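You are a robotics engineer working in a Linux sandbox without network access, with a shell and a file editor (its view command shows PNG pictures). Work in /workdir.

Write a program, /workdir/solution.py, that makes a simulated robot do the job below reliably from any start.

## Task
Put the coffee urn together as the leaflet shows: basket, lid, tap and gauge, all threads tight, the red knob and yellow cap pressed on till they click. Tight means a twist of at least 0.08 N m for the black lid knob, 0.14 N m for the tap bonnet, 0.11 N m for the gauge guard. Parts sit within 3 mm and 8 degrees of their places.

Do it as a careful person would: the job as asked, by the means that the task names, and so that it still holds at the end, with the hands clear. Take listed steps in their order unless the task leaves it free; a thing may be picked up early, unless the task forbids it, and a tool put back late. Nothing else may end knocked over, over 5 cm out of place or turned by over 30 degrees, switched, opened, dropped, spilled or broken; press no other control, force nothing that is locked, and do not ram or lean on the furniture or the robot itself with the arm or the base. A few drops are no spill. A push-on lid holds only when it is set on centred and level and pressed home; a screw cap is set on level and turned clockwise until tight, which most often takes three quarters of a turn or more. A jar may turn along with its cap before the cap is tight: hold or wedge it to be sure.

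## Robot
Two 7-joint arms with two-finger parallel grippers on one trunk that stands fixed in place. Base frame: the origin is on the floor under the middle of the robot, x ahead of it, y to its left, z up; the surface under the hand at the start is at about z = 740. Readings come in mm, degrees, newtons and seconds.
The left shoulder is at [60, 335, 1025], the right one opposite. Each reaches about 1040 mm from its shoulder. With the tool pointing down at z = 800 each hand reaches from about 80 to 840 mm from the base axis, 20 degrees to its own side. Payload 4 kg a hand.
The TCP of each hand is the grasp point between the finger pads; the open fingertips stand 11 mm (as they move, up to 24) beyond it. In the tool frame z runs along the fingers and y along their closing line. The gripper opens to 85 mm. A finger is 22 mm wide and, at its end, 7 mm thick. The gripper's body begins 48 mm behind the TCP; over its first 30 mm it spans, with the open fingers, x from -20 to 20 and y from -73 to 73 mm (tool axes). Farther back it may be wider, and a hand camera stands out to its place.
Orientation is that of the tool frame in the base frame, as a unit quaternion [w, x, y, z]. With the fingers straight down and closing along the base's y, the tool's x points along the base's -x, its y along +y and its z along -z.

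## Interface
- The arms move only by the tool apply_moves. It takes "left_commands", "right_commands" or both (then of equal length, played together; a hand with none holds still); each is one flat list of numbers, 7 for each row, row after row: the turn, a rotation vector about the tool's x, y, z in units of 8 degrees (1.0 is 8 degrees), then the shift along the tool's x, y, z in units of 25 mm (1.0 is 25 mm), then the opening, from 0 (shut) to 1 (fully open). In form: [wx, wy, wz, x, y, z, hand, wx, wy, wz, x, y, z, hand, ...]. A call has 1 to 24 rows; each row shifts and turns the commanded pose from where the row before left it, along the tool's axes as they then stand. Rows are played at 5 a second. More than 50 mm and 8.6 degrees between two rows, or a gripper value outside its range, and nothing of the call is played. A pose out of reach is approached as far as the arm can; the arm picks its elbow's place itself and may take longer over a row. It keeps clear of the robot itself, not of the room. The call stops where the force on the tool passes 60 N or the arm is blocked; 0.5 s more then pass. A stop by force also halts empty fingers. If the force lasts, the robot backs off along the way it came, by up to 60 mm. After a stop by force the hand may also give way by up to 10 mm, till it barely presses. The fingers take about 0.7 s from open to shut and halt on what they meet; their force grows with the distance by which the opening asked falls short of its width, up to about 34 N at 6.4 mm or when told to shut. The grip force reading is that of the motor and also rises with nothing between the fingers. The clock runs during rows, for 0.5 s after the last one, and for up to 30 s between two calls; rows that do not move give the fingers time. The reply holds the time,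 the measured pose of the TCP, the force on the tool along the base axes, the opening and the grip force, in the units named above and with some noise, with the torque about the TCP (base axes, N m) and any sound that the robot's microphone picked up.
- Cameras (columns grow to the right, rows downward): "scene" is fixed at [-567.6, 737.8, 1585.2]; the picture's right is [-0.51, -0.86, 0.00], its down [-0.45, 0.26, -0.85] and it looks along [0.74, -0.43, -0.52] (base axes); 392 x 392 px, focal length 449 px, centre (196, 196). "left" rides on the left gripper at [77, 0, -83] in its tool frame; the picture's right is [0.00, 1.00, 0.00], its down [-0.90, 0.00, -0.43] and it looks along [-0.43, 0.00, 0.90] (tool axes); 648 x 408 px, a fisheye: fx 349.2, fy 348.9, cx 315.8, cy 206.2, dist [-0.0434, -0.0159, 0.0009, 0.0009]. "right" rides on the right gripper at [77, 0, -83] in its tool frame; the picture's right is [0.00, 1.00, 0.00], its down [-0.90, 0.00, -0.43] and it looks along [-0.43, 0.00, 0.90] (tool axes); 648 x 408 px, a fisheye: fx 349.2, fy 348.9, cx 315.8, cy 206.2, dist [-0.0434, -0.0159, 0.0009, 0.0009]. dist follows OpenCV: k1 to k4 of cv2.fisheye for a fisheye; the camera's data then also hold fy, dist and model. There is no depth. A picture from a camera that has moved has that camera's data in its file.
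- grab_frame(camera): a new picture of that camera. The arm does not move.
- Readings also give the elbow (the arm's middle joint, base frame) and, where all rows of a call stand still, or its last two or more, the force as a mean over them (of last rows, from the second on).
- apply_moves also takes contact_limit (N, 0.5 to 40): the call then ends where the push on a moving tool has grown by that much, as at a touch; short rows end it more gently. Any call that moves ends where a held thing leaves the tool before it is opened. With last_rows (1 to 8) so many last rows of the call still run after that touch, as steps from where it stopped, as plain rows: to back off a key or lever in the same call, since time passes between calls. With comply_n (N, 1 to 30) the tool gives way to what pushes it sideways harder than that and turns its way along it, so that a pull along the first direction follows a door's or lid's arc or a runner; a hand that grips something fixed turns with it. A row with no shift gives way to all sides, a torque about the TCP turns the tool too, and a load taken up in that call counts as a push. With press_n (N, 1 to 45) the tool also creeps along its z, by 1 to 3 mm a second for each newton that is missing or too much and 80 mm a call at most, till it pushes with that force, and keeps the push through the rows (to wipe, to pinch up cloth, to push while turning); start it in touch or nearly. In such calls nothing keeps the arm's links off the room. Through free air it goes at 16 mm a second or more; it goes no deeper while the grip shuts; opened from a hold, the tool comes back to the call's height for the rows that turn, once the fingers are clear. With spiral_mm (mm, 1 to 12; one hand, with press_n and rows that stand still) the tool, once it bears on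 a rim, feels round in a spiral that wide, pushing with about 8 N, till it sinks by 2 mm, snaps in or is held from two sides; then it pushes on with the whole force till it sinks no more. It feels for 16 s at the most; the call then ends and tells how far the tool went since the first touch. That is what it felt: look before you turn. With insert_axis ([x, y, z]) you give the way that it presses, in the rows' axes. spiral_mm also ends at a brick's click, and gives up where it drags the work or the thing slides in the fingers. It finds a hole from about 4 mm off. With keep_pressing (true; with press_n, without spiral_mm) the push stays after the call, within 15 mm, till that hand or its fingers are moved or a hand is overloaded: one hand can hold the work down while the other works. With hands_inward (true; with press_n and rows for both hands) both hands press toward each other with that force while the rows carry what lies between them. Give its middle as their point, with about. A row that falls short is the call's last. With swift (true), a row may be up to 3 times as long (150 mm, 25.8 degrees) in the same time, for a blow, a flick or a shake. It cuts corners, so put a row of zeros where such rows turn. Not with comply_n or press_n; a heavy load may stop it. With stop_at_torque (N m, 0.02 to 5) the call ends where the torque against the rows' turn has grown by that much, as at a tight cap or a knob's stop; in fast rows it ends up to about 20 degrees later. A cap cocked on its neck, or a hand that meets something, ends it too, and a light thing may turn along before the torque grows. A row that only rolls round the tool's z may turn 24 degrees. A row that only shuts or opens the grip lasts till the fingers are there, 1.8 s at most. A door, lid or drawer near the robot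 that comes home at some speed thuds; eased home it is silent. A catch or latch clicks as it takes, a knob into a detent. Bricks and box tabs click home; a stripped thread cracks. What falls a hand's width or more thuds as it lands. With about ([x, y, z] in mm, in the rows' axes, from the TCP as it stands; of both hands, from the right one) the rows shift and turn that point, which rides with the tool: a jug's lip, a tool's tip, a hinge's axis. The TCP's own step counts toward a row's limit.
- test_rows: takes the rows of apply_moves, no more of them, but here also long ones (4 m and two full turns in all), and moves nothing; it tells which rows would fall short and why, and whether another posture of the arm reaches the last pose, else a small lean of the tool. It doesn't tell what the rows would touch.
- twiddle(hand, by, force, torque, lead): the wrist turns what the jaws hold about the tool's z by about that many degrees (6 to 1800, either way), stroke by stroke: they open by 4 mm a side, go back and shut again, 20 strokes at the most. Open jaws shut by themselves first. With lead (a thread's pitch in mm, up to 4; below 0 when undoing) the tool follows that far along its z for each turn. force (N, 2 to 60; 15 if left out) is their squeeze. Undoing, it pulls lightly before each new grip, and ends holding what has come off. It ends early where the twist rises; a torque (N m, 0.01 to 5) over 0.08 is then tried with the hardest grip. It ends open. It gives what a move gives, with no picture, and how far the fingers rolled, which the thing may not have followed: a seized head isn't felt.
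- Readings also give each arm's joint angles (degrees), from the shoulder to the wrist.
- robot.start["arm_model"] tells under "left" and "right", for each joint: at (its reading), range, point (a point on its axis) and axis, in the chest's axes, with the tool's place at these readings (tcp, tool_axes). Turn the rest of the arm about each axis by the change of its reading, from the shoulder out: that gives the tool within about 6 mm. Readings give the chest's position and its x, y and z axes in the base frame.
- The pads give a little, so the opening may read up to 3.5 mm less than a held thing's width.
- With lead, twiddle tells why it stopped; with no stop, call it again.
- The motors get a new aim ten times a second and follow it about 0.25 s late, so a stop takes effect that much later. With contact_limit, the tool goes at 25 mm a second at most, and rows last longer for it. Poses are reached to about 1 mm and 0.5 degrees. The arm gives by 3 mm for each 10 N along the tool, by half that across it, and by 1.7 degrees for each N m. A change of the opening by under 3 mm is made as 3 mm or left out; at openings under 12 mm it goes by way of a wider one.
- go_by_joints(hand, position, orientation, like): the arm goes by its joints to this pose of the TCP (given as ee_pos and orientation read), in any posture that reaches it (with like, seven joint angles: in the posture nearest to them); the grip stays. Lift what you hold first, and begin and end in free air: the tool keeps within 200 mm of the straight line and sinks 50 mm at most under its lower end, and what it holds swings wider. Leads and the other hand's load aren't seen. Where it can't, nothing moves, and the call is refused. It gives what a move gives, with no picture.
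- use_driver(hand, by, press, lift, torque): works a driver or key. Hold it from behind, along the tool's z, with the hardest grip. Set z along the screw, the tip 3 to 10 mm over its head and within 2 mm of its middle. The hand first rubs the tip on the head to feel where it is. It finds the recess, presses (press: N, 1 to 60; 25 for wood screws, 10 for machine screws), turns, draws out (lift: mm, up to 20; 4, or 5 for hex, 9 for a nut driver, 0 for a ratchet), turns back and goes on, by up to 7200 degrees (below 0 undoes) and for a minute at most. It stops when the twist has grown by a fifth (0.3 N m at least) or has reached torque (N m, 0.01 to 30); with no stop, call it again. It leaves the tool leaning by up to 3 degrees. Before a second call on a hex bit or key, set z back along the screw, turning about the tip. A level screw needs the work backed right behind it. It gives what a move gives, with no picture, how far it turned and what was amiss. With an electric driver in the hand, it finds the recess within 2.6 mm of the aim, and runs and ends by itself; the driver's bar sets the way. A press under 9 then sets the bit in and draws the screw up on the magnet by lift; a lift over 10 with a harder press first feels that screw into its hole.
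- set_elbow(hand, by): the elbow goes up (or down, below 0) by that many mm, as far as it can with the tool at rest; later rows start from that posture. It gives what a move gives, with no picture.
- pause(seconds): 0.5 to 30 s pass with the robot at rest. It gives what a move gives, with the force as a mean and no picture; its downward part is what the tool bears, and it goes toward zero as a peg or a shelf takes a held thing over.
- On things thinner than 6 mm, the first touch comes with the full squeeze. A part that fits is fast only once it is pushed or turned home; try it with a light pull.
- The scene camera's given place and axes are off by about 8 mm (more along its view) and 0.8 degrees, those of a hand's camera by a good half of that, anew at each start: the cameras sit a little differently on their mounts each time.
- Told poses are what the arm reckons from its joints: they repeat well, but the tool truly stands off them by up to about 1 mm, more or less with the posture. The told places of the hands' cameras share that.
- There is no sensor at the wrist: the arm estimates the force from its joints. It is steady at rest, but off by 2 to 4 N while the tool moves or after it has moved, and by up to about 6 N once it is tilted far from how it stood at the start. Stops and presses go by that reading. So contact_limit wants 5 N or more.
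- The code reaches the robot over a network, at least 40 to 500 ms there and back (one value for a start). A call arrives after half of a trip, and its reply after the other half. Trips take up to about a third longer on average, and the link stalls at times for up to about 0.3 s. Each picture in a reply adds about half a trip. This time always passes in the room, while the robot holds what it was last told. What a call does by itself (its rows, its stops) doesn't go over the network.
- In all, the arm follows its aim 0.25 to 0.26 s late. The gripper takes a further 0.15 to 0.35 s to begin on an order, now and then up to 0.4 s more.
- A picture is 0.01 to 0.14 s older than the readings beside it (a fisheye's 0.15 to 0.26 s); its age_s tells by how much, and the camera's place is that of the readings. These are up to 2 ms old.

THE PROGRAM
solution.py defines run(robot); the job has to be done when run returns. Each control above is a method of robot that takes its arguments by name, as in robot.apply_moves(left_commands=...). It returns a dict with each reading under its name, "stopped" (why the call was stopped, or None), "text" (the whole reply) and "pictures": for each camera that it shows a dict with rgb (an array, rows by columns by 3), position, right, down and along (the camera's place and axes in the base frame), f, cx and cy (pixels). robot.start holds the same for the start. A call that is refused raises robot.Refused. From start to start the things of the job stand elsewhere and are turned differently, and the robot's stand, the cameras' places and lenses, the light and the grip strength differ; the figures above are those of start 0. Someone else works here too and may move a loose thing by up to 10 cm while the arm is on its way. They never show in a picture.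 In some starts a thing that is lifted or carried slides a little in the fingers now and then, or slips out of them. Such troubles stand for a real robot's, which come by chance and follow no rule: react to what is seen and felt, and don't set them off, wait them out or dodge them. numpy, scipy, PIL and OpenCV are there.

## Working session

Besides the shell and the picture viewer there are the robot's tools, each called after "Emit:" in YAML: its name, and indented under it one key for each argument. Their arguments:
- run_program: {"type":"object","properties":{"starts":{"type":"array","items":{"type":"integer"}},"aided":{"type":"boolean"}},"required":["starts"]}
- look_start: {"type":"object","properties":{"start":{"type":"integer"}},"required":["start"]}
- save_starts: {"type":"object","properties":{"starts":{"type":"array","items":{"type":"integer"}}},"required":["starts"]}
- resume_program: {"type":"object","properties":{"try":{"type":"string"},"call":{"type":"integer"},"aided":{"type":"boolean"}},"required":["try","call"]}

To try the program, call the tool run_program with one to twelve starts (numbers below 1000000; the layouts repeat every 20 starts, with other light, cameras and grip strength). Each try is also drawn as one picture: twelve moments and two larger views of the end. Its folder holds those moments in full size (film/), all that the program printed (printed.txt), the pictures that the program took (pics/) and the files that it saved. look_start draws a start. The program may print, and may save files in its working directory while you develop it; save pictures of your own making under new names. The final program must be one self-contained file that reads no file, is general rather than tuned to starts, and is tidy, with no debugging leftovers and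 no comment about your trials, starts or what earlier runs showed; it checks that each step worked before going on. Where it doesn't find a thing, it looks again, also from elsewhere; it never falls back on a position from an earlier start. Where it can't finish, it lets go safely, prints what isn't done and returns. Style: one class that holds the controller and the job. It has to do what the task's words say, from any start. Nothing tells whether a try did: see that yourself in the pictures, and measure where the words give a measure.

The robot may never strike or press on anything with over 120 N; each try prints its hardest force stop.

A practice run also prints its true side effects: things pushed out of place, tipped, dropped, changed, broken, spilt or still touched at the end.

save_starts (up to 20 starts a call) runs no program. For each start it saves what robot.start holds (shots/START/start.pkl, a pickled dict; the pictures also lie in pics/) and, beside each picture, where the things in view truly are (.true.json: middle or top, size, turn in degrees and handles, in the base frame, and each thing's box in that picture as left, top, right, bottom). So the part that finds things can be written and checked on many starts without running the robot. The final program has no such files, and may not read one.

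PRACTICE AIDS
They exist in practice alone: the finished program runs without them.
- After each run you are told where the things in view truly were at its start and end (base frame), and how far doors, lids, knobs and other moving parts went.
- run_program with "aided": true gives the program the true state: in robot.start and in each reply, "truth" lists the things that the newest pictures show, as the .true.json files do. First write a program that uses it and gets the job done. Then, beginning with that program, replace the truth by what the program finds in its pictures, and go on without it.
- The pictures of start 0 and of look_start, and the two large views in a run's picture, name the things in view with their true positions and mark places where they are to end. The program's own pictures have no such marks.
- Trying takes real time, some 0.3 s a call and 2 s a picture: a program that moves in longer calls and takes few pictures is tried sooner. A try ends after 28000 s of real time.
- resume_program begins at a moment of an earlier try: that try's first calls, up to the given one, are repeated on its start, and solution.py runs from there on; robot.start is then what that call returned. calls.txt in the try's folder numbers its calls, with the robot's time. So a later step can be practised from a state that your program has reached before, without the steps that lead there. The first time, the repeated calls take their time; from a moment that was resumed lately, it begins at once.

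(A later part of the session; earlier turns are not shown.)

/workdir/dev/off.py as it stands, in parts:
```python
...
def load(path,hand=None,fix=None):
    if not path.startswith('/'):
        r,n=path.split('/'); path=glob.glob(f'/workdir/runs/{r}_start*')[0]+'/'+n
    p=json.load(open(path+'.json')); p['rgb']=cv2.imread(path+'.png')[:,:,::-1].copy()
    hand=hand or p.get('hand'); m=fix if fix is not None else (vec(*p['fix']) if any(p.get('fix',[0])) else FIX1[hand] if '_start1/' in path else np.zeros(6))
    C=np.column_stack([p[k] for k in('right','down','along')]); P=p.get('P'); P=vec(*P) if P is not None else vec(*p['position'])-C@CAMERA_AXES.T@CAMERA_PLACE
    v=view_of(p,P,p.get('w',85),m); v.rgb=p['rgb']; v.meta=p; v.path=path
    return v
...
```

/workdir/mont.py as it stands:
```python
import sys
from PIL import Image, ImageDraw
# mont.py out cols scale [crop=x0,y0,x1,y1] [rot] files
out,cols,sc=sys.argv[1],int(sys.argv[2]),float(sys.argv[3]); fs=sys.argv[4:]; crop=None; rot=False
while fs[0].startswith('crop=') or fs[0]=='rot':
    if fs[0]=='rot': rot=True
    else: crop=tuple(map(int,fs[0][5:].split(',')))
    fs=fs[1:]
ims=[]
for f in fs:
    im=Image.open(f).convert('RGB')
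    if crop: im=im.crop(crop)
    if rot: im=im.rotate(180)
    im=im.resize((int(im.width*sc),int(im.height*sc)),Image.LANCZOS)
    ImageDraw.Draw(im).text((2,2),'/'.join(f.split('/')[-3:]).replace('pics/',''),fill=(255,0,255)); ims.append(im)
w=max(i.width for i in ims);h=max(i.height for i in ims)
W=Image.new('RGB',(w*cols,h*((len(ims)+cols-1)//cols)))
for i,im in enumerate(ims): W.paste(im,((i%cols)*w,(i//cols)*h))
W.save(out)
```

```bash
cd /workdir && sed -n '/== pump/,$p' runs/027_start43/printed.txt | grep -v '^$' | grep -vE 'true guide|bias|held' | cut -c1-190 | sed 's/right hand//; s/the commanded pose is now the measured one//' | head -150
```

```text
== pump tube t=235 call 119
   found 0.58 [689.62 226.59 827.5 ] [0. 0. 1.] true [690.0, 227.0, 827.0] tilt 0 z[745.0, 910.0]
   hover pump tube [689.34 226.6  745.  ] 0.5500485009993517 [-0.29  0.01  0.  ] 0.0 0.0
   grip pump tube [0.51 0.   0.  ] [0.51 0.   0.  ]
   aim pump tube urn's rim 0.76 [494.24  47.56 952.  ] [ -1.34   1.09 212.  ]
   lower pump tube [ 0.54 -0.29  0.5 ] t=274.4 l [495.2  46.9 925.7] hd -33.4 lean [-0.03 -0.11] F [-0.9  0.8  4.7] Tz 0.23 w 10.1 32.8  
   seat pump tube [0.6 1. ] [0.63 1.  ] [-0.44  0.44 -2.53]
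   SEATED pump tube [495.0, 47.0, 868.0] tilt 0 z[786.0, 951.0] want 786
== wide basket spring t=283 call 138
   found 0.83 [ 575.32 -191.67  755.75] [0. 0. 1.] true [575.0, -191.0, 756.0] tilt 0 z[745.0, 767.0]
   hover wide basket spring [ 574.98 -191.46  745.  ] 0.6926828716504743 [-0.33  0.2   0.  ] 0.0 0.0
   grip wide basket spring [0.29 0.   0.  ] [ 0.34  0.   -4.  ]
   aim wide basket spring pump tube 0.57 [495.7   46.99 786.  ] [ 0.12  0.52 46.  ]
   lower wide basket spring [-0.06 -0.   -0.1 ] t=309.8 r [495.5  47.  925.9] hd 41.2 lean [-0.25  0.03] F [ 1.  -0.9  0.7] Tz 0.21 w 18.9 18.5  
   seat wide basket spring [0.18 1.  ] [0.28 1.  ] [ -9.19 -11.16 -37.41]
   SEATED wide basket spring [495.0, 47.0, 876.0] tilt 0 z[865.0, 887.0] want 865
== coffee basket t=319 call 155
   found 0.65 [510.18 253.67 769.  ] [0. 0. 1.] true [510.0, 254.0, 769.0] tilt 0 z[745.0, 793.0]
   hover coffee basket [511.19 253.59 745.  ] 0.44955063531131506 [ 1.01 -0.08  0.  ] 0.0 0.0
   grip coffee basket [0.43 0.   0.  ] [ 0.57 -1.    2.  ]
   aim coffee basket pump tube 0.55 [494.77  47.91 786.  ] [-0.81  1.44 46.  ]
   lower coffee basket [ 1.18 -1.03  0.1 ] t=346.1 l [496.   47.  934.6] hd -33.4 lean [-0.29 -0.15] F [-0.9 -0.9  6.1] Tz 0.06 w 16.1 32.5  
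   seat coffee basket [0.67 0.86] [0.68 0.85] [-0.1  -0.34  0.85]
   SEATED coffee basket [495.0, 48.0, 911.0] tilt 0 z[887.0, 935.0] want 887
== mesh filter t=350 call 171
   found 0.88 [506.56 397.4  756.  ] [0. 0. 1.] true [507.0, 398.0, 756.0] tilt 0 z[745.0, 767.0]
   hover mesh filter [506.51 397.54 745.  ] 0.7769185797765732 [-0.05  0.13  0.  ] 0.0 0.0
   grip mesh filter [0.65 0.   0.  ] [ 0.68 -1.    0.  ]
   aim mesh filter coffee basket 0.84 [495.22  47.43 887.  ] [ -0.35   0.95 147.  ]
   lower mesh filter [-0.88 -1.08  0.1 ] t=379.2 l [494.8  46.  922.2] hd -33.5 lean [-0.07 -0.22] F [-0.9  0.   2.1] Tz 0.14 w 25.9 32.5 stopped in row 20 (left hand): the force on the tool
   seat mesh filter [0.66 1.  ] [0.72 1.  ] [-0.93 -1.16 -0.96]
   SEATED mesh filter [495.0, 46.0, 901.0] tilt 0 z[890.0, 912.0] want 890
== water spreader t=388 call 189
   found 0.81 [ 665.53 -226.45  753.  ] [0. 0. 1.] true [665.0, -226.0, 753.0] tilt 0 z[745.0, 761.0]
   hover water spreader [ 664.81 -226.42  745.  ] 0.6711638622391608 [-0.72  0.03  0.  ] 0.0 0.0
   grip water spreader [0.54 0.   0.  ] [0.54 0.   0.  ]
   aim water spreader coffee basket 0.62 [494.8  46.5 887. ] [ -0.78   0.03 147.  ]
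   lower water spreader [0.55 0.07 0.2 ] t=415.9 r [494.7  46.2 964.1] hd 41.1 lean [-0.13 -0.3 ] F [-0.6  0.2  4.5] Tz 0.24 w 22.0 32.5  
   seat water spreader [0.75 0.88] [0.85 0.88] [ 0.66 -0.18 -0.43]
   SEATED water spreader [496.0, 47.0, 943.0] tilt 0 z[935.0, 951.0] want 935
== urn lid t=425 call 208
   found 0.67 [669.46 369.56 766.5 ] [0. 0. 1.] true [669.0, 370.0, 766.0] tilt 0 z[745.0, 788.0]
   hover urn lid [668.98 369.66 745.  ] 0.5351621014261121 [-0.47  0.1   0.  ] 0.0 0.0
   grip urn lid [0.58 0.   0.  ] [ 0.6 -1.   0. ]
   aim urn lid urn's rim 0.44 [494.21  46.4  952.  ] [ -1.37  -0.08 212.  ]
   lower urn lid [0.23 0.72 0.5 ] t=451.5 l [495.   46.6 994.1] hd -33.7 lean [ 0.08 -0.14] F [-0.1  0.2  4.7] Tz -0.02 w 24.1 32.4  
   seat urn lid [0.64 0.88] [0.67 0.88] [0.06 0.57 0.28]
   SEATED urn lid [495.0, 47.0, 967.0] tilt 0 z[946.0, 989.0] want 946
== black lid knob t=459 call 225
   found 0.85 [ 692.95 -476.44  754.  ] [0. 0. 1.] true [693.0, -476.0, 754.0] tilt 0 z[740.0, 768.0]
   hover black lid knob [ 692.51 -475.63  740.  ] 0.5796196448739235 [-0.44  0.81  0.  ] -30.0 0.0
   grip black lid knob [0.43 0.   0.  ] [0.46 1.   0.  ]
   aim black lid knob urn lid 0.49 [493.76  46.17 946.  ] [ -1.81  -0.31 206.  ]
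   lower black lid knob [0.21 0.97 0.6 ] t=488.2 r [ 493.5   47.  1016.2] hd 40.9 lean [-0.32 -0.12] F [-0.8 -0.9  5.1] Tz 0.16 w 33.6 32.8  
   turn 220 t=504.1 r [ 494.    46.4 1011. ] hd -68.8 lean [ 0.28 -0.19] F [0.  1.4 5.5] Tz 0.09 w 33.6 32.4  
   turn 390 t=518.9 r [ 494.3   45.4 1009.8] hd -19.0 lean [ 0.11 -0.02] F [-0.6  0.9 -1.2] Tz 0.12 w 33.6 32.8 stopped in row 13 (): the torque grew by the amount asked; the comma
   turn 610 t=534.7 r [ 494.2   46.5 1013.6] hd -68.9 lean [ 0.03 -0.16] F [-1.  -0.5  5.7] Tz 0.1 w 33.6 32.5  
   turn 626 t=543.7 r [ 493.6   45.8 1009.2] hd 135.2 lean [0.04 0.11] F [ 1.5  0.4 -0.7] Tz 0.03 w 33.2 32.8 stopped in row 2 (): the torque grew by the amount asked; the commande
   turn 650 t=550.1 r [ 494.    46.  1013.1] hd 127.5 lean [0.1  0.21] F [ 0.8 -0.7 -0.4] Tz -0.04 w 33.6 32.5 stopped in row 2 (): the torque grew by the amount asked; the command
   tight (650.5322419102464, True)
   seat black lid knob [0.5 1. ] [0.62 1.  ] [ 1.48 -1.29 -1.89]
   SEATED black lid knob [494.0, 46.0, 992.0] tilt 0 z[978.0, 1006.0] want 977
== seat cup t=553 call 257
   found 0.81 [ 465.26 -191.47  754.  ] [0. 0. 1.] true [465.0, -191.0, 754.0] tilt 0 z[745.0, 763.0]
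   hover seat cup [ 465.12 -191.46  745.  ] 0.7105508103295753 [-0.13  0.01  0.  ] -30.0 0.0
   grip seat cup [0.31 0.   0.  ] [ 0.37  0.   -6.  ]
   aim seat cup tap 0.72 [610.46 -22.71 799.  ] [ 0.29 -1.68  0.  ]
   lower seat cup [0.39 0.03 1.5 ] t=579.7 r [610.5 -22.5 869.5] hd -30.5 lean [-0.03 -0.11] F [ 0.7 -0.1  0.9] Tz 0.15 w 15.0 5.7 stopped in row 6 (): the force on the tool change
   seat seat cup [0.17 1.  ] [0.36 1.  ] [ 4.22 -2.44 22.85]
   SEATED seat cup [611.0, -22.0, 821.0] tilt 0 z[812.0, 830.0] want 812
== tap stem t=583 call 272
   found 0.73 [ 465.4  -256.34  776.  ] [0. 0. 1.] true [465.0, -256.0, 776.0] tilt 0 z[745.0, 807.0]
   hover tap stem [ 465.02 -256.47  745.  ] 0.5554163638979223 [-0.38 -0.13  0.  ] 0.0 0.0
   grip tap stem [0.28 0.   0.  ] [  0.28  14.   -12.  ]
   aim tap stem tap 0.82 [610.69 -22.92 799.  ] [ 0.23 -0.21  0.  ]
   lower tap stem [-0.07  0.22  0.1 ] t=607.9 r [609.7 -22.1 882. ] hd -30.4 lean [-0.17 -0.19] F [-1.6  0.5  5. ] Tz 0.14 w 5.9 30.9  
   seat tap stem [0.45 1.  ] [0.46 1.  ] [ 0.82 -0.37  1.69]
   SEATED tap stem [611.0, -22.0, 849.0] tilt 0 z[818.0, 880.0] want 818
== narrow tap spring t=611 call 287
   found 0.70 [ 571.96 -478.96  749.75] [0. 0. 1.] true [572.0, -478.0, 750.0] tilt 0 z[740.0, 760.0]
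   hover narrow tap spring [ 571.7  -479.11  740.  ] 0.6450137118407999 [-0.26 -0.16  0.  ] 0.0 0.0
   grip narrow tap spring [0.37 0.   0.  ] [ 0.41  0.   -6.  ]
   aim narrow tap spring tap 0.71 [610.86 -22.74 799.  ] [0.17 0.18 0.  ]
   lower narrow tap spring [0.49 0.69 0.9 ] t=642.1 r [611.8 -22.6 869.6] hd -30.3 lean [ 0.24 -0.42] F [1.6 0.7 2.8] Tz 0.21 w 12.9 18.0  
   seat narrow tap spring [0.4 1. ] [0.45 1.  ] [-3.66  2.05 -8.92]
   SEATED narrow tap spring [611.0, -22.0, 843.0] tilt 0 z[833.0, 853.0] want 833
== tap bonnet t=646 call 303
   found 0.83 [ 540.55 -251.7   756.5 ] [0. 0. 1.] true [540.0, -251.0, 756.0] tilt 0 z[745.0, 768.0]
   hover tap bonnet [ 540.28 -251.43  745.  ] 0.8275144026448007 [-0.26  0.27  0.  ] 30.0 0.0
   grip tap bonnet [0.41 0.   0.  ] [0.43 0.   4.  ]
   aim tap bonnet tap 0.69 [610.54 -22.8  799.  ] [-0.32 -0.06  0.  ]
   lower tap bonnet [0.19 0.09 0.8 ] t=672.8 r [611.1 -22.9 873.2] hd -30.7 lean [0.06 0.22] F [0.1 1.8 1.5] Tz 0.17 w 36.0 33.0 stopped in row 13 (): the force on the tool changed
   turn 87 t=681.1 r [610.9 -23.1 871. ] hd -74.2 lean [-0.3  -0.21] F [-1.6 -1.7  5.2] Tz 0.14 w 34.6 32.9  
   turn 175 t=690.7 r [610.8 -22.8 866.5] hd -74.7 lean [ 0.36 -0.28] F [-1.4 -0.4  6.9] Tz 0.06 w 35.3 32.6  
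   turn 263 t=701.5 r [610.8 -22.2 865.7] hd -74.3 lean [ 0. -0.] F [-2.5 -1.   5.4] Tz 0.17 w 35.3 31.9  
   turn 351 t=709.5 r [610.6 -21.8 864.9] hd -74.5 lean [0.3 0.2] F [-2.3 -0.8  5.8] Tz 0.03 w 35.7 33.0  
   turn 439 t=717.7 r [610.6 -22.1 864.8] hd -74.4 lean [-0.07 -0.09] F [-1.2  3.7  5.2] Tz 0.14 w 35.7 32.9  
   turn 527 t=726.0 r [610.7 -21.9 864. ] hd -74.6 lean [-0.07 -0.09] F [-0.7  3.   5.6] Tz 0.01 w 35.7 33.2  
   turn 615 t=734.7 r [610.2 -21.6 863.8] hd -74.8 lean [ 0.5 -0.1] F [1.2 5.2 4.3] Tz 0.17 w 36.0 32.8  
   turn 703 t=745.7 r [610.4 -22.1 863. ] hd -74.2 lean [-0.07 -0.09] F [ 0.6 -0.2 -0.9] Tz 0.26 w 36.0 33.0 stopped in row 6 (): the torque grew by the amount asked; the commanded
   turn 791 t=753.6 r [610.7 -23.  867.9] hd -74.3 lean [-0.16 -0.02] F [-0.2 -2.5  3.7] Tz 0.18 w 36.0 32.4  
   turn 879 t=763.6 r [610.8 -23.5 863.5] hd -74.7 lean [-0.07 -0.09] F [ 1.1 -1.8  4.3] Tz 0.05 w 36.0 32.7  
   turn 967 t=771.8 r [610.7 -22.8 863.5] hd -74.5 lean [ 0.18 -0.14] F [-0.8 -1.5  6.1] Tz 0.18 w 35.7 32.9  
   turn 1055 t=781.2 r [610.6 -22.5 861.5] hd -74.6 lean [ 0.09 -0.07] F [-0.1 -2.4  6.6] Tz 0.27 w 35.7 32.5  
   turn 1073 t=787.7 r [610.8 -23.1 861.7] hd -4.0 lean [-0.23  0.12] F [-1.5 -0.5  0.4] Tz 0.03 w 34.6 33.0 stopped in row 4 (): the torque grew by the amount asked; the commanded
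   turn 1077 t=793.5 r [610.9 -23.  866. ] hd 9.2 lean [-0.23 -0.02] F [-0.4 -1.1  0.2] Tz -0.18 w 35.7 32.4 stopped in row 2 (): the torque grew by the amount asked; the commanded
   tight (np.float64(1077.5607581327204), True)
   seat tap bonnet [0.6 1. ] [0.69 1.  ] [-0.64 -1.06 -2.46]
   SEATED tap bonnet [611.0, -23.0, 847.0] tilt 0 z[835.0, 858.0] want 835.5
== red tap knob t=797 call 361
   found 0.79 [ 534.85 -317.28  760.5 ] [0. 0. 1.] true [535.0, -316.0, 760.0] tilt 0 z[745.0, 776.0]
   hover red tap knob [ 535.78 -316.7   745.  ] 0.6214628090249846 [0.92 0.57 0.  ] 0.0 0.0
   grip red tap knob [0.43 0.   0.  ] [0.43 0.   0.  ]
   aim red tap knob tap bonnet 0.62 [610.59 -23.84 835.5 ] [ 0.05 -1.04 36.5 ]
   lower red tap knob [0.79 0.31 1.11] t=823.9 r [612.2 -24.1 907.5] hd -30.7 lean [ 0.11 -0.03] F [-0.1 -0.1  0.1] Tz 0.23 w 22.0 32.5 stopped in row 6 (): the force on the tool c
   press 14 t=825.8 r [612.6 -23.7 905.1] hd -30.9 lean [ 0.24 -0.42] F [-1.1 -1.5 12.9] Tz 0.1 w 22.0 33.2  
   press 20 t=827.7 r [612.5 -23.6 904.6] hd -30.9 lean [ 0.43 -0.59] F [-0.3 -2.4 19.8] Tz 0.12 w 22.0 33.0  
   press 26 t=829.5 r [612.6 -23.3 904. ] hd -30.9 lean [ 0.51 -0.74] F [-1.6 -3.4 25.6] Tz 0.13 w 22.0 32.9  
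      HEARD snap t 831.4
   press 31 t=831.4 r [613.4 -23.7 897.3] hd -30.5 lean [ 0.46 -0.48] F [-2.4 -3.2 25.5] Tz 0.22 w 21.7 32.8  snap
   click True
   seat red tap knob [0.58 1.  ] [0.65 1.  ] [0.72 0.3  1.58]
   SEATED red tap knob [611.0, -22.0, 883.0] tilt 0 z[868.0, 899.0] want 867.5
== gauge seal t=835 call 382
   found 0.82 [ 500.02 -397.16  749.5 ] [0. 0. 1.] true [500.0, -396.0, 749.0] tilt 0 z[745.0, 754.0]
   hover gauge seal [ 500.12 -396.56  745.  ] 0.8088648800700249 [0.1 0.6 0. ] 0.0 10
   grip gauge seal [0.46 0.   0.  ] [0.47 0.   2.  ]
   aim gauge seal gauge socket 0.55 [520.3  -67.53 799.  ] [-0.38 -0.75  0.  ]
   lower gauge seal [ 0.3  -0.15  1.29] t=861.4 r [521.3 -71.2 856. ] hd -77.3 lean [9.5  1.96] F [ 0.2 -0.4 -0.7] Tz 0.01 w 11.9 10.4 stopped in row 4 (): the force on the tool ch
   seat gauge seal [0.22 1.  ] [0.24 1.  ] [ -2.31   6.16 -11.07]
   SEATED gauge seal [520.0, -68.0, 816.0] tilt 0 z[812.0, 821.0] want 812
== gauge tube t=864 call 398
   found 0.81 [ 690.12 -331.83  807.  ] [0. 0. 1.] true [690.0, -331.0, 807.0] tilt 0 z[745.0, 869.0]
   hover gauge tube [ 689.5 -331.1  745. ] 0.3328288352444444 [-0.62  0.73  0.  ] -60.0 0.0
   grip gauge tube [0.4 0.  0. ] [0.44 3.   4.  ]
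   aim gauge tube gauge socket 0.77 [520.16 -68.02 799.  ] [-0.14 -0.49  0.  ]
   lower gauge tube [ 0.31  0.03 -0.2 ] t=891.4 r [520.6 -67.7 939.5] hd -77.3 lean [-0.09  0.07] F [0.  1.7 1.4] Tz 0.11 w 13.3 17.7 stopped in row 5 (): the force on the tool cha
   seat gauge tube [0.71 1.  ] [0.74 1.  ] [-1.28  4.22 -8.85]
   SEATED gauge tube [521.0, -68.0, 883.0] tilt 0 z[821.0, 945.0] want 821
== gauge guard t=895 call 413
   found 0.61 [ 690.46 -391.87  810.5 ] [0. 0. 1.] true [690.0, -391.0, 810.0] tilt 0 z[745.0, 876.0]
   hover gauge guard [ 690.17 -391.51  745.  ] 0.6382979114705394 [-0.29  0.37  0.  ] 0.0 0.0
   TRUE INHAND gauge guard [-1.93 -0.59  0.29] tilt 0 t 919.5
   grip gauge guard [0.42 0.   0.  ] [ 0.44 -2.    0.  ]
   aim gauge guard gauge tube 0.33 [520.04 -67.28 821.  ] [-0.12  0.74 22.  ]
   lower gauge guard [ -0.57  -0.78 108.41] t=925.1 r [ 520.   -66.8 1075.4] hd -77.5 lean [-0.04  0.32] F [-0.1  0.1  0.1] Tz 0.13 w 20.6 32.8 stopped in row 7 (): the force on th
   lower gauge guard [ 2.41 -2.08  0.22] t=933.9 r [521.1 -67.3 967.2] hd -77.7 lean [-0.36 -0.45] F [-1.8 -2.4  4.6] Tz 0.04 w 20.6 32.4  
   turn 219 t=947.8 r [521.9 -70.3 963.3] hd -79.7 lean [-0.07 -0.09] F [-1.2 -7.5  6.5] Tz 0.11 w 20.6 32.4  
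   turn 242 t=956.9 r [518.9 -62.4 961. ] hd 117.7 lean [0.18 0.29] F [-0.8  1.6  0.2] Tz -0.06 w 19.2 32.2 stopped in row 3 (): the torque grew by the amount asked; the commanded 
   turn 462 t=969.4 r [521.5 -69.2 963.3] hd -80.2 lean [-0.06 -0.25] F [ 2.2 -1.5  6.2] Tz 0.07 w 20.6 32.1  
```

```bash
cd /workdir && cat > show.sh <<'E'
#!/bin/bash
# show.sh RUNDIR FROM [TO]
sed -n "/$2/,/${3:-^END}/p" runs/$1/printed.txt | grep -v '^$' | sed 's/(right hand)//; s/(left hand)//; s/; the commanded pose is now the measured one//; s/stopped in row/row/; s/the torque grew by the amount asked.*/TORQUE/; s/the force on the tool cha.*/TOUCH/; s/the force on the tool.*/FORCE/; s/ tilt 0 z/ z/; s/lean \[[^]]*\] //; s/  */ /g; s/\(0\.[0-9][0-9]\)[0-9]\{4,\}/\1/g' | cut -c1-${W:-170}
E
chmod +x show.sh
./show.sh 027_start50 '== pump' 'trying again' | awk 'NR<9 || /grip/'; grep 'grip pump' runs/027_start50/printed.txt; ./show.sh 027_start55 '== coffee basket' '== mesh'; ./show.sh 027_start49 '== water' '== black'
```

```text
== pump tube t=237 call 137
 found 0.50 [698.61 166.54 827.5 ] [0. 0. 1.] true [698.0, 166.0, 827.0] z[745.0, 910.0]
 hover pump tube [697.16 166.2 745. ] 0.47 [-1.45 -0.34 0. ] 0.0 0.0
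 held [ -0.72 -0. 140. ] 9.9
 TRUE INHAND pump tube [ 1.56 0.27 17.71] tilt 2 t 259.7
 grip pump tube [-0.02 0. 0. ] [ 0.43 17. 2. ]
 aim pump tube urn's rim 0.72 [498.28 -32.23 952. ] [ 0.01 -0.2 212. ]
 true guide - inhand [482.0, -18.0, 1075.0] tilt 2 z[992.0, 1159.0]
 grip pump tube [-0.01 0. 0. ] [ 0.33 19. 2. ]
   grip pump tube [-0.02  0.    0.  ] [ 0.43 17.    2.  ]
   grip pump tube [-0.01  0.    0.  ] [ 0.33 19.    2.  ]
   grip pump tube [0.01 0.   0.  ] [ 0.34 19.    0.  ]
   grip pump tube [-0.  0.  0.] [ 0.33 10.    2.  ]
   grip pump tube [0.09 0.   0.  ] [ 0.36 19.    0.  ]
   grip pump tube [0.06 0.   0.  ] [ 0.43 19.    0.  ]
   grip pump tube [0.12 0.   0.  ] [ 0.35 19.    0.  ]
   grip pump tube [0.05 0.   0.  ] [ 0.47 19.    0.  ]
   grip pump tube [0.09 0.   0.  ] [ 0.41 18.    0.  ]
   grip pump tube [0.01 0.   0.  ] [ 0.4 19.   0. ]
   grip pump tube [0. 0. 0.] [ 0.46 19.    0.  ]
   grip pump tube [0.01 0.   0.  ] [ 0.33 18.    2.  ]
   grip pump tube [0.16 0.   0.  ] [ 0.34 19.   -2.  ]
   grip pump tube [0.02 0.   0.  ] [ 0.27 10.    2.  ]
== coffee basket t=320 call 174
 found 0.47 [536.25 251.23 764. ] [0. 0. 1.] true [536.0, 252.0, 769.0] z[745.0, 793.0]
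 hover coffee basket [535. 252.54 740. ] 0.22 [-1.24 1.31 0. ] 0.0 0.0
 held [-0.98 0. 46.89] 16.0
 TRUE INHAND coffee basket [ 1.06 0.09 -4.52] tilt 0 t 336.9
 grip coffee basket [0.32 0. 0. ] [ 0.49 -3. -2. ]
 aim coffee basket pump tube 0.38 [491.44 -28.31 786. ] [ 1.59 0.45 46. ]
 true guide [492.0, -29.0, 868.0] z[786.0, 951.0] inhand [441.0, 12.0, 1039.0] tilt 0 z[1015.0, 1064.0]
 bias [0.74 0.42 0. ]
 lower coffee basket [ 1.35 1.05 -4.3 ] t=344.7 l [493.3 -28. 929.6] hd -40.0 F [-0.4 -0.8 -0.7] Tz 0.16 w 16.0 38.1 
 seat coffee basket [0.59 0.83] [0.66 0.84] [ 1.2 -1.15 0.29]
 SEATED coffee basket [492.0, -29.0, 911.0] z[887.0, 935.0] want 887
== mesh filter t=348 call 190
== water spreader t=382 call 202
 found 0.73 [ 614.61 -275.95 753. ] [0. 0. 1.] true [615.0, -276.0, 753.0] z[745.0, 761.0]
 hover water spreader [ 614.93 -275.89 745. ] 0.63 [0.32 0.06 0. ] 0.0 0.0
water spreader: the water spreader is not between the fingers; trying again
 TRUE MOVED water spreader [ 615. -276. 753.] -> [586.0, -282.0, 753.0] z[745.0, 761.0] t 398.6
 found 0.56 [ 585.38 -282.23 753. ] [0. 0. 1.] true [586.0, -282.0, 753.0] z[745.0, 761.0]
 hover water spreader [ 585.39 -282.45 745. ] 0.60 [ 0.01 -0.22 0. ] 90.0 0.0
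 held [-0.29 0. 29. ] 22.0
water spreader: the right arm was stopped on its way (row 5 : the held thing left the tool); trying again
 found 0.74 [ 588.69 -281.22 753. ] [0. 0. 1.] true [589.0, -281.0, 753.0] z[745.0, 761.0]
 hover water spreader [ 588.59 -281.57 745. ] 0.64 [-0.09 -0.35 0. ] 0.0 0.0
 held [-0.36 -0. 28.8 ] 22.0
 grip water spreader [0.56 0. 0. ] [0.63 1. 0. ]
 aim water spreader coffee basket 0.49 [495.46 -32.83 887. ] [ -0.85 -0.61 147. ]
 true guide [496.0, -33.0, 911.0] z[887.0, 935.0] inhand [442.0, -69.0, 1018.0] tilt 0 z[1010.0, 1027.0]
 bias [-0.44 -0.44 0. ]
 lower water spreader [ 0.24 0.42 -0.1 ] t=438.1 r [496. -32.2 963.7] hd 34.6 F [ 0.2 -1.4 5.8] Tz 0.18 w 22.0 43.0 
 seat water spreader [0.74 0.87] [0.78 0.87] [-0.21 0.33 -1.56]
 SEATED water spreader [496.0, -32.0, 943.0] z[935.0, 951.0] want 935
== urn lid t=445 call 237
 found 0.49 [593.18 323.87 766.5 ] [0. 0. 1.] true [592.0, 324.0, 766.0] z[745.0, 788.0]
 hover urn lid [593.48 323.72 745. ] 0.40 [ 0.29 -0.15 0. ] 0.0 0.0
 held [ 0.37 -0. 48.4 ] 24.0
 grip urn lid [0.32 0. 0. ] [ 0.45 -2. 0. ]
 aim urn lid urn's rim 0.32 [497.88 -34.2 952. ] [ 1.57 -1.99 212. ]
 true guide - inhand [426.0, 27.0, 1031.0] z[1009.0, 1053.0]
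 bias [-0.55 0.01 0. ]
 lower urn lid [-0.51 -0. 4.81] t=467.4 l [496.9 -33.9 999.2] hd -39.9 F [-0.4 -1.2 -1.5] Tz 0.05 w 24.0 44.2 row 6 : TOUCH
 lower urn lid [ 0.2 -0.17 5.5 ] t=469.9 l [497.7 -34.4 999.9] hd -40.5 F [-1.5 -2.1 -0.8] Tz 0.13 w 24.0 44.0 row 3 : TOUCH
 lower urn lid [ 1.66 -0.05 6. ] t=472.3 l [ 499.5 -33.9 1000.4] hd -39.9 F [-1.4 -1.5 -2.3] Tz 0.16 w 24.0 43.6 row 3 : TOUCH
 lower urn lid [ 1.11 -0. 5.8 ] t=475.0 l [ 498.8 -34. 1000.2] hd -40.0 F [-1.3 -2. -1.6] Tz 0.12 w 24.0 43.9 row 4 : TOUCH
 lower urn lid [-0.53 0.67 4.6 ] t=477.4 l [497.1 -33.2 999. ] hd -40.0 F [-1.5 -2.1 -0.7] Tz 0.06 w 24.0 44.0 row 3 : TOUCH
 lower urn lid [ 1.35 -0.3 4.91] t=480.0 l [498.8 -34.1 999.3] hd -40.0 F [ 1. -0.3 -0.7] Tz 0.05 w 24.0 43.6 row 3 : TOUCH
 TRUE INHAND urn lid [-0.37 -0.11 -0.41] tilt 4 t 483.1
 grip urn lid [0.12 0. 0. ] [ 0.34 -3. 4. ]
 aim urn lid urn's rim 0.29 [495.3 -33.28 952. ] [ -1.02 -1.07 212. ]
 true guide - inhand [427.0, 27.0, 1032.0] tilt 4 z[1003.0, 1060.0]
 bias [-0.59 0.44 0. ]
 lower urn lid [ 0.22 -0.07 0.41] t=487.9 l [495.8 -32.7 994.8] hd -40.5 F [-0.8 -2. 4.1] Tz -0.04 w 24.0 44.3 
 seat urn lid [0.3 0.88] [0.38 0.88] [ 0.39 -0.11 2.54]
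 SEATED urn lid [495.0, -33.0, 967.0] z[946.0, 989.0] want 946
== black lid knob t=496 call 272
```

```bash
cd /workdir && W=200 ./show.sh 027_start40 '== gauge guard'; ./show.sh 027_start46 '== narrow' | head -24;  ./show.sh 027_start55 '== narrow' | grep -v survey | head -14; ./show.sh 027_start49 '== gauge tube' | head -7; python3 mont.py tmp/a.png 3 0.75 runs/027_start40/*{find,hover}_gauge_guard.png 2>&1 | tail -1; ls runs/027_start40/*guard*.png runs/027_start46/*narrow*.png runs/027_start55/*narrow*.png | xargs -n1 basename | tr '\n' ' '
```

```text
== gauge guard t=815 call 422
 found 0.61 [ 544.27 -408.27 752.85] [ 0.77 0.64 -0.03] true [544.0, -407.0, 752.0] tilt 92 z[731.0, 774.0]
gauge guard: the right arm was stopped on its way (row 7 : the arm was blocked (upper arm on something outside)); trying again
 found 0.60 [ 544.23 -408.12 752.85] [ 0.77 0.64 -0.03] true [544.0, -407.0, 752.0] tilt 92 z[731.0, 774.0]
gauge guard: the right arm was stopped on its way (row 9 : the arm was blocked (upper arm on something outside)); trying again
 found 0.63 [ 544.2 -408.38 752.85] [ 0.77 0.63 -0.03] true [544.0, -407.0, 752.0] tilt 92 z[731.0, 774.0]
gauge guard: the right arm was stopped on its way (row 11 : the arm was blocked (upper arm on something outside)); trying again
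 found 0.62 [ 544.16 -408.17 752.85] [ 0.77 0.64 -0.03] true [544.0, -407.0, 752.0] tilt 92 z[731.0, 774.0]
 hover gauge guard [ 494.14 -449.31 755.13] 0.64 [0.49 0.5 0. ] 39.49667743861622 0
gauge guard: something is in the fingers' way at the gauge guard; trying again
 found 0.64 [ 544.06 -408.32 752.85] [ 0.77 0.63 -0.03] true [544.0, -407.0, 752.0] tilt 92 z[731.0, 774.0]
 hover gauge guard [ 494.17 -449.35 755.13] 0.65 [0.69 0.53 0. ] 39.40030178895918 0
gauge guard: something is in the fingers' way at the gauge guard; trying again
 found 0.65 [ 543.94 -408.32 752.85] [ 0.77 0.63 -0.03] true [544.0, -407.0, 752.0] tilt 92 z[731.0, 774.0]
 hover gauge guard [ 494.38 -449.62 755.13] 0.66 [1.07 0.2 0. ] 39.344320473952735 0
gauge guard: something is in the fingers' way at the gauge guard; trying again
 found 0.61 [ 544.16 -408.48 752.85] [ 0.77 0.64 -0.03] true [544.0, -407.0, 752.0] tilt 92 z[731.0, 774.0]
 hover gauge guard [ 494.07 -449.37 755.13] 0.66 [0.33 0.86 0. ] 39.62711997859384 0
gauge guard: something is in the fingers' way at the gauge guard; trying again
UNFINISHED the gauge guard could not be fitted
END t 921.5 fitted 14
== narrow tap spring t=626 call 324
 found 0.60 [ 238.12 -474.19 746.8 ] [1. 0.01 0. ] true [237.0, -474.0, 746.0] tilt 90 z[737.0, 755.0]
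 hover narrow tap spring [ 227.45 -473.56 746.8 ] 0.52 [-0.92 0.74 0. ] 0.67 20
 held [-9.11 -0. 25.81] 12.4
 TRUE INHAND narrow tap spring [ 0.4 -0.36 0.88] tilt 122 t 647.7
 set down 13.936784 [ 538.81 -236.65 751.8 ] [ 0.5 -0.87 0. ] -59.99999999999999 20
 survey red tap knob [0.6, 0.02, 0.02, 0.0]
 survey gauge cap [0.53, 0.0, 0.0, 0.0]
 survey gauge seal [0.71, 0.1, 0.03, 0.02]
 survey tap bonnet [0.83, 0.28, 0.1, 0.1]
 survey gauge tube [0.29, 0.22, 0.18, 0.14]
 survey gauge guard [0.53, 0.2, 0.2, 0.15]
 survey narrow tap spring [0.14, 0.09, 0.09, 0.08]
 SURVEY MISS narrow tap spring [312, 477, 392, 401]
 found 0.60 [774.33 18.65 749.75] [0. 0. 1.] true [544.0, -246.0, 751.0] tilt 90 z[742.0, 760.0]
 hover narrow tap spring [778.47 27.7 740. ] 0.07 [4.14 9.06 0. ] 30.0 -15
narrow tap spring: the narrow tap spring is no longer where it was seen; trying again
 found 0.59 [793.48 23.24 749.75] [0. 0. 1.] true [544.0, -246.0, 751.0] tilt 90 z[742.0, 760.0]
 hover narrow tap spring [799.54 21.05 740. ] 0.41 [ 6.06 -2.19 0. ] 15.0 -30
narrow tap spring: the narrow tap spring is no longer where it was seen; trying again
 found 0.62 [804.54 22.98 749.75] [0. 0. 1.] true [544.0, -246.0, 751.0] tilt 90 z[742.0, 760.0]
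 hover narrow tap spring [810.62 23.29 740. ] 0.43 [6.07 0.31 0. ] 15.0 -30
narrow tap spring: the narrow tap spring is no longer where it was seen; trying again
 found 0.63 [815.97 24.63 749.75] [0. 0. 1.] true [544.0, -246.0, 751.0] tilt 90 z[742.0, 760.0]
== narrow tap spring t=602 call 307
 found 0.55 [ 557.24 -458.95 746.8 ] [-0.01 1. 0. ] true [557.0, -459.0, 746.0] tilt 90 z[737.0, 755.0]
 hover narrow tap spring [ 556.61 -469.98 746.8 ] 0.64 [-0.76 -1.28 0. ] -89.24777816471797 0
 held [ 9.11 -0. 18.64] 12.4
 TRUE INHAND narrow tap spring [-0.89 0.35 1.18] tilt 78 t 624.5
 set down 10.23 [ 711.16 -185.89 751.8 ] [-0.5 -0.87 0. ] 59.99999999999999 0
 SURVEY MISS narrow tap spring [309, 370, 7, 334]
 found 0.58 [869.08 123.48 749.75] [0. 0. 1.] true [706.0, -196.0, 751.0] tilt 90 z[742.0, 760.0]
 hover narrow tap spring [875.65 121.19 740. ] 0.01 [ 6.57 -2.29 0. ] 15.0 -45
narrow tap spring: the narrow tap spring is no longer where it was seen; trying again
 found 0.56 [889.99 122.88 749.75] [0. 0. 1.] true [706.0, -196.0, 751.0] tilt 90 z[742.0, 760.0]
 hover narrow tap spring [899.28 120.79 740. ] 0.02 [ 9.29 -2.09 0. ] 15.0 -45
narrow tap spring: the narrow tap spring is no longer where it was seen; trying again
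 SURVEY MISS narrow tap spring [383, 8, 325, 335]
== gauge tube t=915 call 469
 found 0.70 [ 639.75 -380.64 807. ] [0. 0. 1.] true [640.0, -381.0, 807.0] z[745.0, 869.0]
 hover gauge tube [ 640.37 -380.58 745. ] 0.16 [0.62 0.05 0. ] 0.0 0.0
gauge tube: the gauge tube is no longer where it was seen; trying again
 found 0.65 [ 639.78 -380.38 807. ] [0. 0. 1.] true [640.0, -381.0, 807.0] z[745.0, 869.0]
 hover gauge tube [ 640.41 -380.69 745. ] 0.16 [ 0.63 -0.31 0. ] 0.0 0.0
gauge tube: the gauge tube is no longer where it was seen; trying again
107_find_gauge_guard.png 108_find_gauge_guard.png 109_find_gauge_guard.png 110_find_gauge_guard.png 111_hover_gauge_guard.png 112_find_gauge_guard.png 113_hover_gauge_guard.png 114_find_gauge_guard.png 115_hover_gauge_guard.png 116_find_gauge_guard.png 117_hover_gauge_guard.png 093_find_narrow_tap_spring.png 094_hover_narrow_tap_spring.png 095_spot_narrow_tap_spring.png 096_find_narrow_tap_spring.png 106_hover_narrow_tap_spring.png 107_find_narrow_tap_spring.png 108_hover_narrow_tap_spring.png 109_find_narrow_tap_spring.png 110_hover_narrow_tap_spring.png 111_find_narrow_tap_spring.png 112_hover_narrow_tap_spring.png 113_find_narrow_tap_spring.png 114_find_narrow_tap_spring.png 115_hover_narrow_tap_spring.png 116_find_narrow_tap_spring.png 117_hover_narrow_tap_spring.png 118_find_narrow_tap_spring.png 119_hover_narrow_tap_spring.png 086_find_narrow_tap_spring.png 087_hover_narrow_tap_spring.png 088_spot_narrow_tap_spring.png 089_find_narrow_tap_spring.png 099_hover_narrow_tap_spring.png 100_find_narrow_tap_spring.png 101_hover_narrow_tap_spring.png 102_find_narrow_tap_spring.png 
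```

View /workdir/runs/027_start40/film.png

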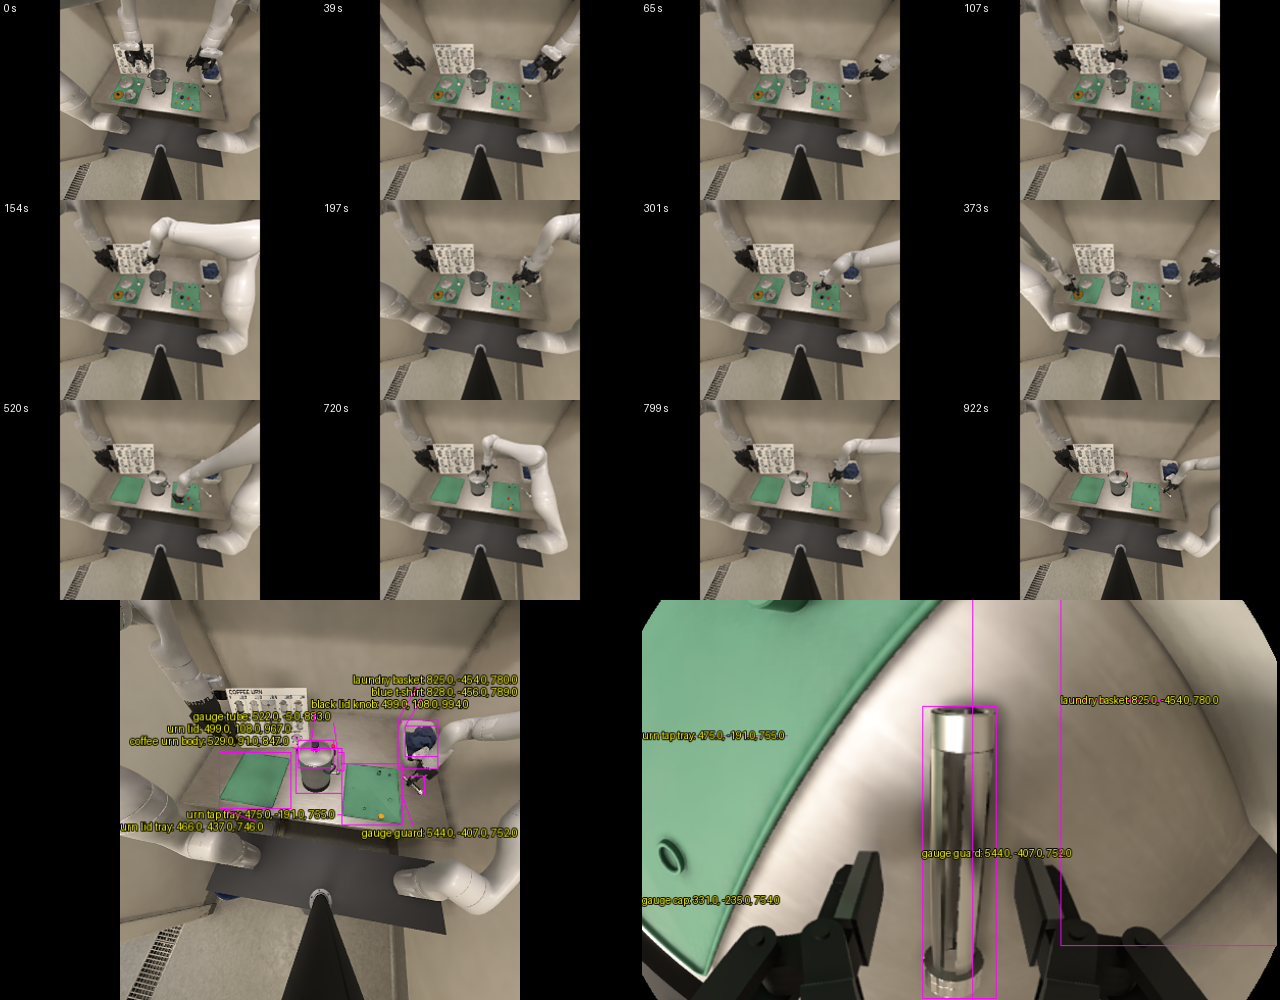

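```bash
cd /workdir && ls runs/027_start40 | grep -v '^[0-9]' | tr '\n' ' '; tail -22 runs/027_start40/calls.txt | cut -c1-200; python3 - <<'E'
import json,glob
for f in sorted(glob.glob('/workdir/runs/027_start40/1[01]*guard.json'))[:6]:
    p=json.load(open(f)); print(f[-28:],p['P'],p['call'],list(p.keys()) if f.endswith('107_find_gauge_guard.json') else '')
E
python3 mont.py tmp/a.png 2 0.8 runs/027_start40/110_find_gauge_guard.png runs/027_start40/111_hover_gauge_guard.png runs/027_start46/088*.png runs/027_start46/09[56]*.png runs/027_start55/08[89]*.png $(ls runs/027_start49/*hover_gauge_tube.png | head -1)
```

```text
calls.txt ck_00.ck ck_01.ck ck_02.ck ck_03.ck ck_04.ck ck_05.ck ck_06.ck ck_07.ck ck_08.ck ck_09.ck ck_10.ck ck_11.ck ck_12.ck ck_13.ck ck_14.ck film film.png pics printed.txt solution.py 448 877.7 s grab_frame
449 878.8 s apply_moves
450 881.1 s apply_moves
451 883.9 s apply_moves
452 887.4 s apply_moves
453 888.5 s apply_moves
454 888.8 s grab_frame
455 894.9 s apply_moves
456 896.1 s apply_moves
457 896.3 s grab_frame
458 897.4 s apply_moves
459 899.7 s apply_moves
460 902.3 s apply_moves
461 906.1 s apply_moves
462 907.2 s apply_moves
463 907.5 s grab_frame
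464 913.6 s apply_moves
465 914.7 s apply_moves
466 914.9 s grab_frame
467 916.0 s apply_moves
468 918.3 s apply_moves
469 921.5 s apply_moves
40/107_find_gauge_guard.json [509.8, -402.3, 927.4] 425 ['position', 'right', 'down', 'along', 'f', 'cx', 'cy', 'fy', 'dist', 'model', 'age_s', 'P', 'w', 'hand', 'fix', 'truth', 'call', 't']
40/108_find_gauge_guard.json [509.6, -402.9, 927.3] 429 
40/109_find_gauge_guard.json [510.8, -403.0, 927.3] 433 
40/110_find_gauge_guard.json [510.1, -403.5, 927.1] 437 
0/111_hover_gauge_guard.json [545.2, -408.1, 812.9] 440 
40/112_find_gauge_guard.json [510.6, -402.9, 926.9] 446 
```

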